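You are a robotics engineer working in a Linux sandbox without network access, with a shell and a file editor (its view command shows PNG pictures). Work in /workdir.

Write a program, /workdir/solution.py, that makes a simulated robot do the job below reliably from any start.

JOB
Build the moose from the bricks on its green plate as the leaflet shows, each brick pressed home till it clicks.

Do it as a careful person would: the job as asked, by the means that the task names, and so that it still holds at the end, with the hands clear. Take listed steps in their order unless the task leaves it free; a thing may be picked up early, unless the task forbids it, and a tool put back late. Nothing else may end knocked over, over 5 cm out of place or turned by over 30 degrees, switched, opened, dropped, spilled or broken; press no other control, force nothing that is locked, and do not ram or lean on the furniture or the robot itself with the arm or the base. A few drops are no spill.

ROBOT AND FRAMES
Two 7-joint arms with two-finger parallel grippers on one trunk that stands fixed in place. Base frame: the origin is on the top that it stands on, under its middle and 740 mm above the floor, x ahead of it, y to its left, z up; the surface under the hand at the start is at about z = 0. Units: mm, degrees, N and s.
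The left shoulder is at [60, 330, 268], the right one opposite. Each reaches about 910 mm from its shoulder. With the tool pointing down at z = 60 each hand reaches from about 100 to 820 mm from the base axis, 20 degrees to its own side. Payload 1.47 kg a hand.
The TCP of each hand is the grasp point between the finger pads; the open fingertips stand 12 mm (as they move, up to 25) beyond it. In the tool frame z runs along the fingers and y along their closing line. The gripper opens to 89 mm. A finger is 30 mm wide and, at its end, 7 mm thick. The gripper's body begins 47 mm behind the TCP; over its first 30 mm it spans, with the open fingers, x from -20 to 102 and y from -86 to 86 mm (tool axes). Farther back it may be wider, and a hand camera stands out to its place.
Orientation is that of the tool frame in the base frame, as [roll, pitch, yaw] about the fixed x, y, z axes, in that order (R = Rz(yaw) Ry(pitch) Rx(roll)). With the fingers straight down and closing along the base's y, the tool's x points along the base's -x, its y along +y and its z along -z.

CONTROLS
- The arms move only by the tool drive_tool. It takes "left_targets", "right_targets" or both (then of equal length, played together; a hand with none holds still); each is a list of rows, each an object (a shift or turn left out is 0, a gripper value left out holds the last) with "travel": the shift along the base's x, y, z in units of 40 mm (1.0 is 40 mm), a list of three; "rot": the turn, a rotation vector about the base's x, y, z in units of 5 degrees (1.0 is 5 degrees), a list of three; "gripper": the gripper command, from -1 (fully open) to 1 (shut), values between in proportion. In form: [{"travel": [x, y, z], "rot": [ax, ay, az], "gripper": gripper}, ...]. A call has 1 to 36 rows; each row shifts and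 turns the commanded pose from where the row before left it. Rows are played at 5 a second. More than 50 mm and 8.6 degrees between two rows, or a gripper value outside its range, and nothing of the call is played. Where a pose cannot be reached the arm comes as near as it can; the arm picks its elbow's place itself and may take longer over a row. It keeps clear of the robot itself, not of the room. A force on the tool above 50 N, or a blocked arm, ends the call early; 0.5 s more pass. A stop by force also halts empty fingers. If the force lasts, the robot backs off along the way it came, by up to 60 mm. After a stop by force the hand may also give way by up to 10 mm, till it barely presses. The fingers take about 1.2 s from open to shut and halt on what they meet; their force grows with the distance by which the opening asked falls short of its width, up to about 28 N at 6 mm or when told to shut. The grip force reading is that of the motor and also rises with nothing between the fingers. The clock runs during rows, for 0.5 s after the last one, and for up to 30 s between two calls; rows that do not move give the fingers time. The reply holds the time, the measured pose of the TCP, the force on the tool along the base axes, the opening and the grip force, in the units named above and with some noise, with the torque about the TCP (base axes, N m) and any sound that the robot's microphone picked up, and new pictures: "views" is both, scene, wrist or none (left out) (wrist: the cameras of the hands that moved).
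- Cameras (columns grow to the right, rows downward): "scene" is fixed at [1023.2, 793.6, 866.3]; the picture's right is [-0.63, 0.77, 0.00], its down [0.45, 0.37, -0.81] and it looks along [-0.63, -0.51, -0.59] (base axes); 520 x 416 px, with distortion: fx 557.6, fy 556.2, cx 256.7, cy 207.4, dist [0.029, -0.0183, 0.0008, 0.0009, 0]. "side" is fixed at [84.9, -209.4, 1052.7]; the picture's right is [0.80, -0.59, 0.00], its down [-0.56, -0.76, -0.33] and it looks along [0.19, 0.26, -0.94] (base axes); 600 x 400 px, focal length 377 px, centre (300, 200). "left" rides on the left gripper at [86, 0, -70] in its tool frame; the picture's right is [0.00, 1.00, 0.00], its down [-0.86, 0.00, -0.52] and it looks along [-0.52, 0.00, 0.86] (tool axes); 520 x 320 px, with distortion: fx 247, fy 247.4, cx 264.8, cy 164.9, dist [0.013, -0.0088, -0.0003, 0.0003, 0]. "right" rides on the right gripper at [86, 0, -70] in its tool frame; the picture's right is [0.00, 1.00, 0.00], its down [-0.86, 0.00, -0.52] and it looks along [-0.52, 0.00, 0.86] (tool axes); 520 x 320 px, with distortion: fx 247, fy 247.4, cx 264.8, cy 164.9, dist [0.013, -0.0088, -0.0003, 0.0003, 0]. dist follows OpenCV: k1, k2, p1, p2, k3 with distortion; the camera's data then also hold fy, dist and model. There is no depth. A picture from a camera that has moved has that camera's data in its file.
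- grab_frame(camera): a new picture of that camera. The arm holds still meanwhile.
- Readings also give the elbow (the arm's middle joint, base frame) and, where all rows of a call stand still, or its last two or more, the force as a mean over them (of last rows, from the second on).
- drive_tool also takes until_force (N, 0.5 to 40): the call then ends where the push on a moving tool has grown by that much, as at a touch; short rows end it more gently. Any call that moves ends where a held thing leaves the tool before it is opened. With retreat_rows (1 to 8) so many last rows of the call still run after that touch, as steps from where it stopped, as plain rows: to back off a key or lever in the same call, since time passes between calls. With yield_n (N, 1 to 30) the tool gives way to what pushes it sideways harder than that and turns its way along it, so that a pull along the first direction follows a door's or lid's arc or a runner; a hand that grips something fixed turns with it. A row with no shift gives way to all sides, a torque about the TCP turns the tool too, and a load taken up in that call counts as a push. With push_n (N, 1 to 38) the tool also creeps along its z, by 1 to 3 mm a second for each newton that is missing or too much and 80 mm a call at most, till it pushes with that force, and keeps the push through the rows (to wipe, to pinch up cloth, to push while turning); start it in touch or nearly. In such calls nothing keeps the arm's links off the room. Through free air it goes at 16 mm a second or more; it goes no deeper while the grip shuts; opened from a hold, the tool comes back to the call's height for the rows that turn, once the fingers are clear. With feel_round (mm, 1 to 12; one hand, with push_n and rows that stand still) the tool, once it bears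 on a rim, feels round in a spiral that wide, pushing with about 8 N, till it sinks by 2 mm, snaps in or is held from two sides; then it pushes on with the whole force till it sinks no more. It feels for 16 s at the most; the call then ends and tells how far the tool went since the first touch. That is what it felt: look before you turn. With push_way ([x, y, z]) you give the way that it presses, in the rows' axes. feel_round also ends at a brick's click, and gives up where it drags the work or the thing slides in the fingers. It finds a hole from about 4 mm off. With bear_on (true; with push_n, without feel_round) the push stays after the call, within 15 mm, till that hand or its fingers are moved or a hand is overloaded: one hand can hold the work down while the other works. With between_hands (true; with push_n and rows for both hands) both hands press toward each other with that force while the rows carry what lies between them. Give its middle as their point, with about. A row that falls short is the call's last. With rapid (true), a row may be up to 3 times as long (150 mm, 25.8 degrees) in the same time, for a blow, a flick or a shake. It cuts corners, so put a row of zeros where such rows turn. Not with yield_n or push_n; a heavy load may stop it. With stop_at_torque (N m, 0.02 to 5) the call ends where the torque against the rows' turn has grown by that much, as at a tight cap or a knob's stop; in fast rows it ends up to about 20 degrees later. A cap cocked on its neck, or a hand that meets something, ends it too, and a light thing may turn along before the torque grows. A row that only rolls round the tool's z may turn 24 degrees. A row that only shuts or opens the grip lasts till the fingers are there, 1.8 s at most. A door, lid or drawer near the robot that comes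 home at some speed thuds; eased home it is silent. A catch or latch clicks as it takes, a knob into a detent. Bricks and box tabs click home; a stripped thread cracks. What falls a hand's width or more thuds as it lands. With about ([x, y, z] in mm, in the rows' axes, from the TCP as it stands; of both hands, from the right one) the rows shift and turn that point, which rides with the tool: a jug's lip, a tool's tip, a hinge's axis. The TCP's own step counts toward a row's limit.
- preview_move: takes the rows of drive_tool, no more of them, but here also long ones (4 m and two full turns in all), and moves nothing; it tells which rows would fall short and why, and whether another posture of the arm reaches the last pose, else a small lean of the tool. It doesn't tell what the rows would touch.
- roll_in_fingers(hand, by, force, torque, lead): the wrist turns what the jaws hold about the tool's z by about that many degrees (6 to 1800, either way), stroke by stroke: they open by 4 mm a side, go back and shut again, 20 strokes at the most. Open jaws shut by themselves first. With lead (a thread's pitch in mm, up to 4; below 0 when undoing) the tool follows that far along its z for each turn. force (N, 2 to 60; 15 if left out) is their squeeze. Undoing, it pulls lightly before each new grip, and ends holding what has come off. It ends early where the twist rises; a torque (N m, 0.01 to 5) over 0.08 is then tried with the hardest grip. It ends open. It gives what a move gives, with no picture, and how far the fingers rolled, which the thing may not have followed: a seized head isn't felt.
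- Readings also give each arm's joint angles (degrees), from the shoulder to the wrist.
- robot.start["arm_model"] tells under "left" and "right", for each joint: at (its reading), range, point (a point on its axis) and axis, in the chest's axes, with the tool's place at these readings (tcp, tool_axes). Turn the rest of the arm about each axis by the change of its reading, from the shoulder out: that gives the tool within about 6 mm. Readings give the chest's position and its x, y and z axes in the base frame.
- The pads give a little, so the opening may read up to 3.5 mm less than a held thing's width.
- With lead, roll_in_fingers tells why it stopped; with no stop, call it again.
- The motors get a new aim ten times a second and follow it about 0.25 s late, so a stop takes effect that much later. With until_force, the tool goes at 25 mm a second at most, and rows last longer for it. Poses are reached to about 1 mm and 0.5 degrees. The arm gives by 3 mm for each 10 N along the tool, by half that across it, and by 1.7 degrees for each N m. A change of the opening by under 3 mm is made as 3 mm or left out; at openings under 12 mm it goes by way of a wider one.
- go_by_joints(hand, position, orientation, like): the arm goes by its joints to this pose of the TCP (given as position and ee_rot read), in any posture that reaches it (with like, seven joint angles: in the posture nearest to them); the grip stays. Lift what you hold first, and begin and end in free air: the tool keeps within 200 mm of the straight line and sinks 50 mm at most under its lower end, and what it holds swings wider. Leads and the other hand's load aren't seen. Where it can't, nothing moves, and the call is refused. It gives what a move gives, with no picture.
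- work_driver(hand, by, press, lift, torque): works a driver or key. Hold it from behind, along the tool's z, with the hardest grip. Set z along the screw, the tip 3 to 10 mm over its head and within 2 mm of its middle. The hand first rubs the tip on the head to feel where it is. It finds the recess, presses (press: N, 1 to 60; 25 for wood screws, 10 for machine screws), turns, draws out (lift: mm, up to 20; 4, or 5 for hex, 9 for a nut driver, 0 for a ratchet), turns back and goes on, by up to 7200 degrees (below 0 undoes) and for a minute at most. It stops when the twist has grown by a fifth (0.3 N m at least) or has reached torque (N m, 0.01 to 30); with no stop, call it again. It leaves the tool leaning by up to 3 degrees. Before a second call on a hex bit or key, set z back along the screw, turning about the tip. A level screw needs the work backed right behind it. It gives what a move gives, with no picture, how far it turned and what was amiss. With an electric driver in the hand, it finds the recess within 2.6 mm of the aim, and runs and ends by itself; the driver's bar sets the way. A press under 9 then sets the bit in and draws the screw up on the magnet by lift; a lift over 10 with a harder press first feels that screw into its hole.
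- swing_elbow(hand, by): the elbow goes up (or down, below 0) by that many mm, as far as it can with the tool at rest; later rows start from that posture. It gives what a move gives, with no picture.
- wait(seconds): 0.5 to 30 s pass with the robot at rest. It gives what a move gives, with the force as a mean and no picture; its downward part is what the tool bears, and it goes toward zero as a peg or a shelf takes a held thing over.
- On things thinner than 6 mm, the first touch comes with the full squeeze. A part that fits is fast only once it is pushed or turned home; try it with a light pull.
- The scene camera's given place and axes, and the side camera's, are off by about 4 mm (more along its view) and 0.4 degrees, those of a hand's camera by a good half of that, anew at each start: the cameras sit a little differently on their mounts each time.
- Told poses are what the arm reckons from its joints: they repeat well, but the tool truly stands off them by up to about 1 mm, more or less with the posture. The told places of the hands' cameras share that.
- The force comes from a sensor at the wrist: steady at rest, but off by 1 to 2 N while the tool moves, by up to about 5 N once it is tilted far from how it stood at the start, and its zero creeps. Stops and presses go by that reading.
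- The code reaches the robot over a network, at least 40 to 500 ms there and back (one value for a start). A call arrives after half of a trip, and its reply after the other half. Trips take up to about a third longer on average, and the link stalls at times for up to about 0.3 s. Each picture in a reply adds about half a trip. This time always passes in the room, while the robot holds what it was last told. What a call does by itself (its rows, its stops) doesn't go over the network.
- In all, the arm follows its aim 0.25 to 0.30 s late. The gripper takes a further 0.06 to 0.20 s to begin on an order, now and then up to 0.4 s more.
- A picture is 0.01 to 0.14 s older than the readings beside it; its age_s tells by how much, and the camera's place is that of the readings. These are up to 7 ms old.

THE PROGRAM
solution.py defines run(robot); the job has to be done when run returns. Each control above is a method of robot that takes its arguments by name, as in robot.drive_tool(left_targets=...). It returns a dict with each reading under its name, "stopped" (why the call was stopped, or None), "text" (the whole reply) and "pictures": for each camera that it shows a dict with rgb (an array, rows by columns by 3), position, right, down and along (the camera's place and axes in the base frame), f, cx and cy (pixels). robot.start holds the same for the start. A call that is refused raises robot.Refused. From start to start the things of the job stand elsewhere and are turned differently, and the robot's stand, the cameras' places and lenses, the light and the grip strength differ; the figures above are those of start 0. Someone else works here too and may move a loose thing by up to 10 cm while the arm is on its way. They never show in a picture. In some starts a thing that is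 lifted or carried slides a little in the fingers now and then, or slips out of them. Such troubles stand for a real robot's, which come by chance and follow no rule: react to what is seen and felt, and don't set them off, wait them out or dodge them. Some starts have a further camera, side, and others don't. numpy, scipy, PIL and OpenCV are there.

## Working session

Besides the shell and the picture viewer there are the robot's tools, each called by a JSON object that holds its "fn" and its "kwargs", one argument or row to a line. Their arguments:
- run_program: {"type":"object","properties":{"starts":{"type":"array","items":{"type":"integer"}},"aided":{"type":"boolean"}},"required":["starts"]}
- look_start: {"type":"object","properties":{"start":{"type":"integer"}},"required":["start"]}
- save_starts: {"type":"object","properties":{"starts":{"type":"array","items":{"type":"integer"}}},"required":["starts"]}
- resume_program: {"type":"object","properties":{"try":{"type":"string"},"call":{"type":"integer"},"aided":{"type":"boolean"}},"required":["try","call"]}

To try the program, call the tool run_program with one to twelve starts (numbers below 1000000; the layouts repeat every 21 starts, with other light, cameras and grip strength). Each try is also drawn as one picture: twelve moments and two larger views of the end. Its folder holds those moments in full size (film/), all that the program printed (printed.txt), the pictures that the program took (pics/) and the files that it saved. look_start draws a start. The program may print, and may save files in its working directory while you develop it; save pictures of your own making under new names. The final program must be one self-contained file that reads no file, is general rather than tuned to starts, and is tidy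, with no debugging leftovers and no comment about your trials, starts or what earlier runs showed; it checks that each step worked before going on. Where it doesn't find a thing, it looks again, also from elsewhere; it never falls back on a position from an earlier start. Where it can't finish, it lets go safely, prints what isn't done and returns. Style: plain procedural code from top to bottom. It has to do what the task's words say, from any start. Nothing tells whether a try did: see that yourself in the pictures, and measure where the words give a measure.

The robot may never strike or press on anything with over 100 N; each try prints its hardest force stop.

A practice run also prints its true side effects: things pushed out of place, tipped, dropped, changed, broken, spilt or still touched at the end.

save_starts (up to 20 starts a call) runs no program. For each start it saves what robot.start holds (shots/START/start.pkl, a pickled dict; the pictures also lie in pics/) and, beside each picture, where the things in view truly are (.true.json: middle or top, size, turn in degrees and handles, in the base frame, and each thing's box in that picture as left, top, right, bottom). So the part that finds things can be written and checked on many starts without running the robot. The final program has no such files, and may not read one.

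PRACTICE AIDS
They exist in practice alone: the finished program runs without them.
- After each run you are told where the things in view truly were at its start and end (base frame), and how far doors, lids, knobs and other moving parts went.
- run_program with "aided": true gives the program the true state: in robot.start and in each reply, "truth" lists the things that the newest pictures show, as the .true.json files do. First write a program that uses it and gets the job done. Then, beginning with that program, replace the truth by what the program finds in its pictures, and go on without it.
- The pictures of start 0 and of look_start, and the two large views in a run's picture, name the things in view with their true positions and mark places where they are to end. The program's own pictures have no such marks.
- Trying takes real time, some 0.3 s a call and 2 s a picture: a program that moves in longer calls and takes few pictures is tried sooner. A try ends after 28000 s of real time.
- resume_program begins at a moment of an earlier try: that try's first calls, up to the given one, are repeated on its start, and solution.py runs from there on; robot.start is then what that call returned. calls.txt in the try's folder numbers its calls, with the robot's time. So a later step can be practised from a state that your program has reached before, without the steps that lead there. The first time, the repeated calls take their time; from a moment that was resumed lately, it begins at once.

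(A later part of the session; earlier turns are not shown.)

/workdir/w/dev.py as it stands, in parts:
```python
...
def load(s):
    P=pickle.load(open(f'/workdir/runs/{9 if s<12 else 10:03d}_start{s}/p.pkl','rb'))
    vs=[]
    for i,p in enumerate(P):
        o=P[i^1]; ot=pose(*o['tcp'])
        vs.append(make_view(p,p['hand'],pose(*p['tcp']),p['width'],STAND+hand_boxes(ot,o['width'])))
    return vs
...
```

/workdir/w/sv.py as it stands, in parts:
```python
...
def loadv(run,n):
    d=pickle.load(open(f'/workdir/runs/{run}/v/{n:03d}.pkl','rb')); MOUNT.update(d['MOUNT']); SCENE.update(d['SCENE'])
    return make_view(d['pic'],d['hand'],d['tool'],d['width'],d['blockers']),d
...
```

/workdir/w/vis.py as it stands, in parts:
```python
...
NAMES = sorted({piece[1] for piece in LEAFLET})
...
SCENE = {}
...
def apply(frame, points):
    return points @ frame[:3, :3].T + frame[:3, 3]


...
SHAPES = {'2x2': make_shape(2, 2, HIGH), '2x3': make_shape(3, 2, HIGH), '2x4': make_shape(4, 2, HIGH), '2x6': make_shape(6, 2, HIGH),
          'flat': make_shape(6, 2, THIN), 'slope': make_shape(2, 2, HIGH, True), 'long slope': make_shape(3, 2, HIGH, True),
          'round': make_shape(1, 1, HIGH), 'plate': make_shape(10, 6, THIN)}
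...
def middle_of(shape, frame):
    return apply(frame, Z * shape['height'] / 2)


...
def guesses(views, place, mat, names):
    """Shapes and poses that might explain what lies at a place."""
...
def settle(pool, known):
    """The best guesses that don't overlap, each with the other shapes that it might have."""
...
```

View /workdir/w/a.png

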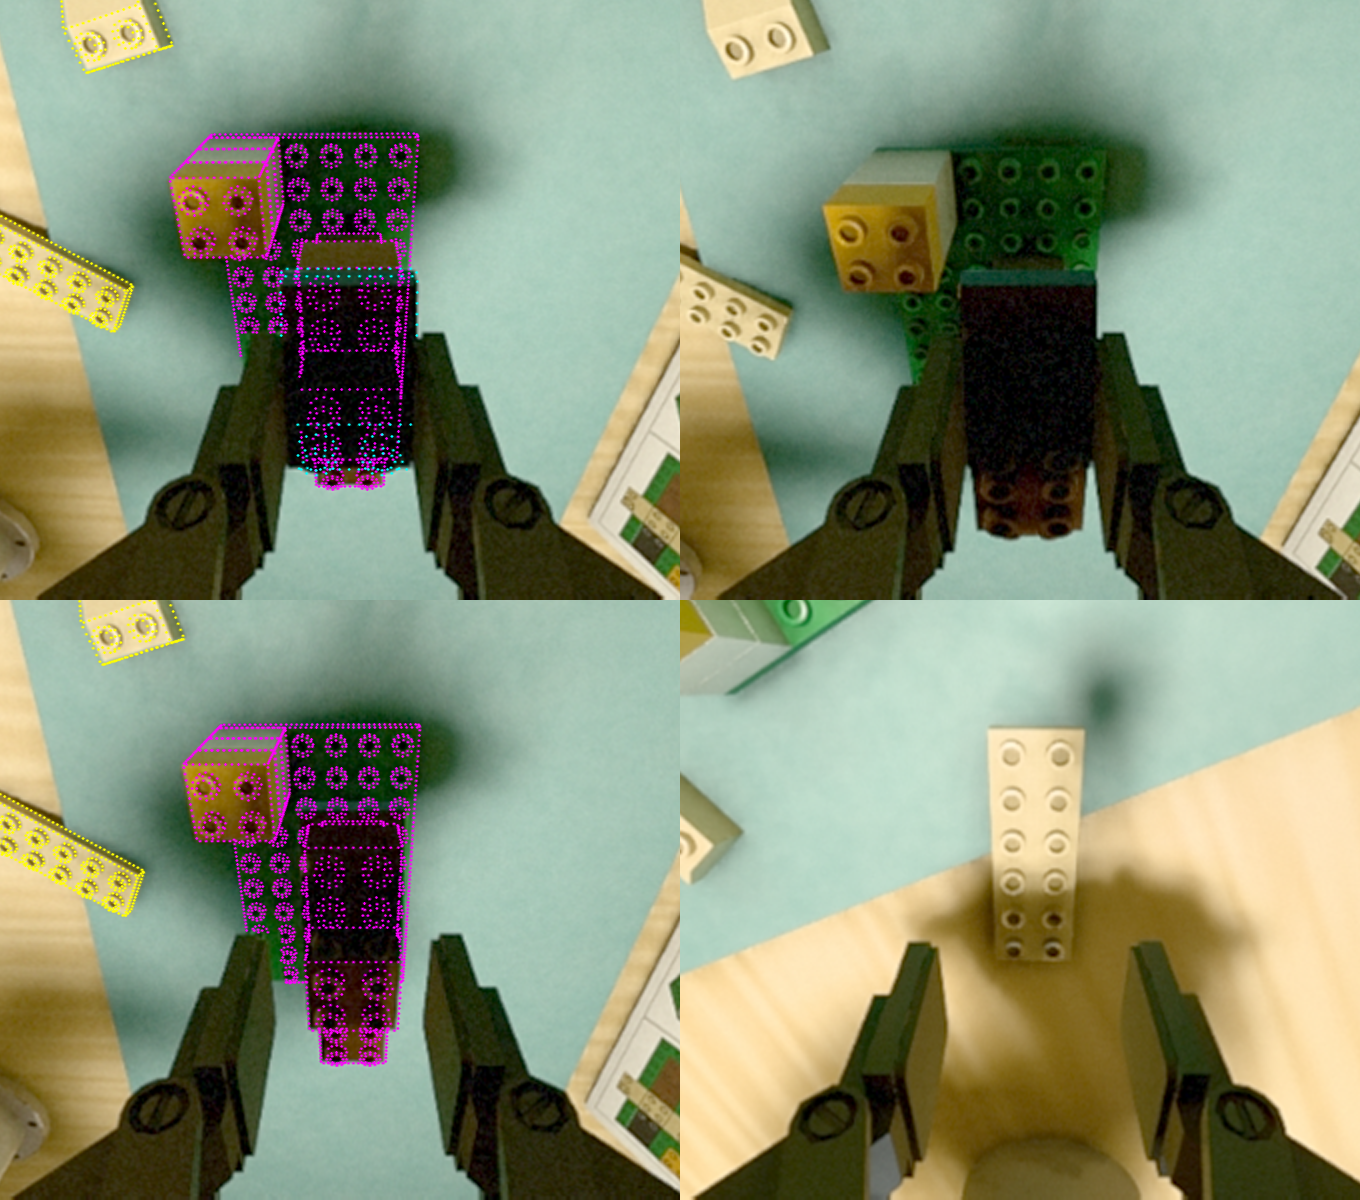

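```bash
cd /workdir/runs; for d in 009_start{0,1,2,3,4,5,6,7,8,9,10,11}; do echo $d $(stat -c %y $d/solution.py | cut -c12-19) $(stat -c %y $d/p.pkl | cut -c12-19) $(stat -c %y $d/calls.txt | cut -c12-19) $(tail -1 $d/calls.txt); done; cd 015_start13; python3 - <<'E'
import glob,os,pickle
p=None
for f in sorted(glob.glob('v/*.pkl'))[:16]:
    c=pickle.load(open(f,'rb'))['clock']; t=os.path.getmtime(f)
    if p: print(f,'sim %.1f real %.1f'%(c-p[0],t-p[1]))
    p=c,t
E
sed -n 52,90p calls.txt | awk '{printf "%s %s | ",$2,substr($4,1,1)}'; nproc
```

```text
009_start0 03:10:59 03:12:30 00:00:00 17 41.0 s drive_tool
009_start1 03:10:56 03:12:28 00:00:00 17 41.7 s drive_tool
009_start2 03:10:25 03:12:12 00:00:00 17 48.4 s drive_tool
009_start3 03:09:53 03:11:36 00:00:00 17 44.9 s drive_tool
009_start4 03:10:26 03:12:06 00:00:00 17 43.7 s drive_tool
009_start5 03:11:01 03:12:31 00:00:00 17 41.7 s drive_tool
009_start6 03:09:55 03:11:41 00:00:00 17 48.8 s drive_tool
009_start7 03:10:58 03:12:35 00:00:00 17 44.8 s drive_tool
009_start8 03:09:54 03:11:46 00:00:00 17 50.6 s drive_tool
009_start9 03:09:53 03:11:35 00:00:00 17 45.8 s drive_tool
009_start10 03:10:25 03:12:02 00:00:00 17 41.3 s drive_tool
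009_start11 03:10:27 03:11:55 00:00:00 17 37.6 s drive_tool
v/001.pkl sim 14.3 real 29.9
v/002.pkl sim 7.8 real 26.5
v/003.pkl sim 19.2 real 117.9
v/004.pkl sim 4.1 real 6.6
v/005.pkl sim 12.2 real 31.6
v/006.pkl sim 8.9 real 29.7
v/007.pkl sim 15.2 real 73.0
v/008.pkl sim 14.4 real 21.9
v/009.pkl sim 10.2 real 31.1
v/010.pkl sim 4.7 real 20.7
v/011.pkl sim 12.1 real 60.9
v/012.pkl sim 12.3 real 20.4
v/013.pkl sim 11.0 real 31.9
v/014.pkl sim 6.4 real 19.1
v/015.pkl sim 11.5 real 60.8
113.4 p | 113.7 p | 120.1 d | 121.1 d | 122.6 d | 124.4 d | 125.5 d | 126.5 d | 127.5 d | 129.8 d | 131.1 d | 131.3 p | 134.4 d | 135.4 d | 137.0 d | 138.1 d | 139.1 d | 140.1 d | 142.1 d | 143.2 d | 144.4 d | 145.4 d | 146.4 d | 147.4 d | 148.5 d | 149.5 d | 150.5 d | 152.4 d | 153.6 d | 154.9 d | 156.1 d | 157.3 d | 158.5 d | 159.9 d | 161.4 d | 162.4 d | 162.9 p | 163.2 p | 165.4 d | 2
```

```bash
cd /workdir/w; cat > t6.py <<'E'
from sv import *
import time
for n in (0,4,8,12,16,20,24,25,29,33,37,41,46,50,54,58):
    v,d=loadv('015_start13',n); c=apply(v['tool'],Z*100)
    th=min(SCENE['loose'],key=lambda t:np.linalg.norm(t['pose'][:3,3]-c))
    t0=time.time(); G=guesses([v],middle_of(SHAPES[th['shape']],th['pose']),SCENE['mat'],NAMES)
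    T=min(settle(G,[]),key=lambda t:np.linalg.norm(t['pose'][:3,3]-c))
    print(n,th['shape'],'%.1fs'%(time.time()-t0),' '.join('%s %.0f/%.2f'%(k,o['score'],o['mean']) for k,o in T['options'].items()),'| old',' '.join('%s %.0f'%(k,o['score']) for k,o in list(th['options'].items())[:3]))
E
python3 t6.py
```

```text
0 2x2 0.2s 2x2 43/0.38 2x3 28/0.18 slope 26/0.27 2x4 24/0.12 long slope 19/0.17 round 5/0.11 | old 2x2 65 2x3 42 slope 39
4 2x2 0.3s 2x2 38/0.33 2x3 32/0.22 long slope 20/0.19 slope 18/0.19 2x4 12/0.06 round 6/0.12 | old 2x2 66 2x3 40 slope 39
8 2x2 0.1s 2x2 60/0.53 2x3 39/0.27 slope 35/0.40 long slope 31/0.31 2x4 30/0.17 2x6 14/0.06 round 9/0.20 | old 2x2 49 2x3 33 2x4 29
12 2x2 0.1s 2x2 39/0.34 long slope 20/0.19 2x3 19/0.13 slope 19/0.20 round 5/0.10 | old 2x2 58 slope 35 2x3 32
16 2x2 0.3s 2x2 40/0.35 2x3 21/0.14 2x4 18/0.10 slope 17/0.18 round 5/0.09 | old 2x2 56 slope 46 2x3 30
20 2x2 0.1s 2x2 59/0.52 2x3 37/0.24 slope 32/0.36 long slope 30/0.30 2x4 27/0.15 round 10/0.20 | old 2x2 67 2x3 40 slope 39
24 2x6 0.1s 2x6 98/0.40 flat 70/0.29 2x4 66/0.38 2x3 47/0.31 long slope 21/0.19 round 4/0.09 | old 2x6 81 2x4 40 2x3 32
25 2x6 0.1s 2x6 112/0.45 2x4 83/0.45 2x3 73/0.48 flat 41/0.17 long slope 25/0.24 2x2 17/0.15 slope 6/0.07 round 6/0.12 | old 2x6 81
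29 2x2 0.4s 2x2 46/0.40 2x3 38/0.22 slope 32/0.29 2x4 31/0.15 long slope 26/0.26 round 12/0.24 | old 2x2 66 2x3 47 slope 45
33 2x3 0.3s 2x3 70/0.48 2x2 53/0.46 2x4 51/0.29 long slope 46/0.37 2x6 37/0.15 slope 33/0.36 flat 31/0.13 round 6/0.12 | old 2x3 73 2x4 54 2x2 48
37 2x4 0.1s 2x4 81/0.44 2x3 59/0.40 2x6 53/0.22 2x2 45/0.39 long slope 38/0.35 slope 31/0.33 | old 2x4 86 2x6 56 2x3 52
41 slope 0.3s slope 54/0.49 2x2 37/0.29 flat 26/0.09 long slope 23/0.22 2x6 23/0.08 2x3 22/0.13 2x4 17/0.08 round 8/0.16 | old slope 49 long slope 33 2x2 33
46 2x4 0.1s 2x4 69/0.38 2x3 42/0.28 2x6 40/0.16 2x2 32/0.27 long slope 23/0.22 slope 16/0.18 | old 2x4 115 2x3 72 2x6 68
50 2x2 0.1s 2x2 33/0.29 2x3 19/0.13 slope 16/0.17 long slope 12/0.12 round 4/0.08 | old 2x2 74 2x3 47 slope 45
54 long slope 0.1s long slope 34/0.32 2x3 28/0.19 slope 27/0.30 2x2 19/0.17 round 5/0.15 | old long slope 47 2x3 35 2x2 32
58 flat 0.5s flat 121/0.49 2x6 90/0.36 2x4 83/0.46 2x3 70/0.47 long slope 44/0.42 2x2 28/0.25 slope 20/0.21 round 6/0.13 | old flat 94 long slope 17 slope 13
```

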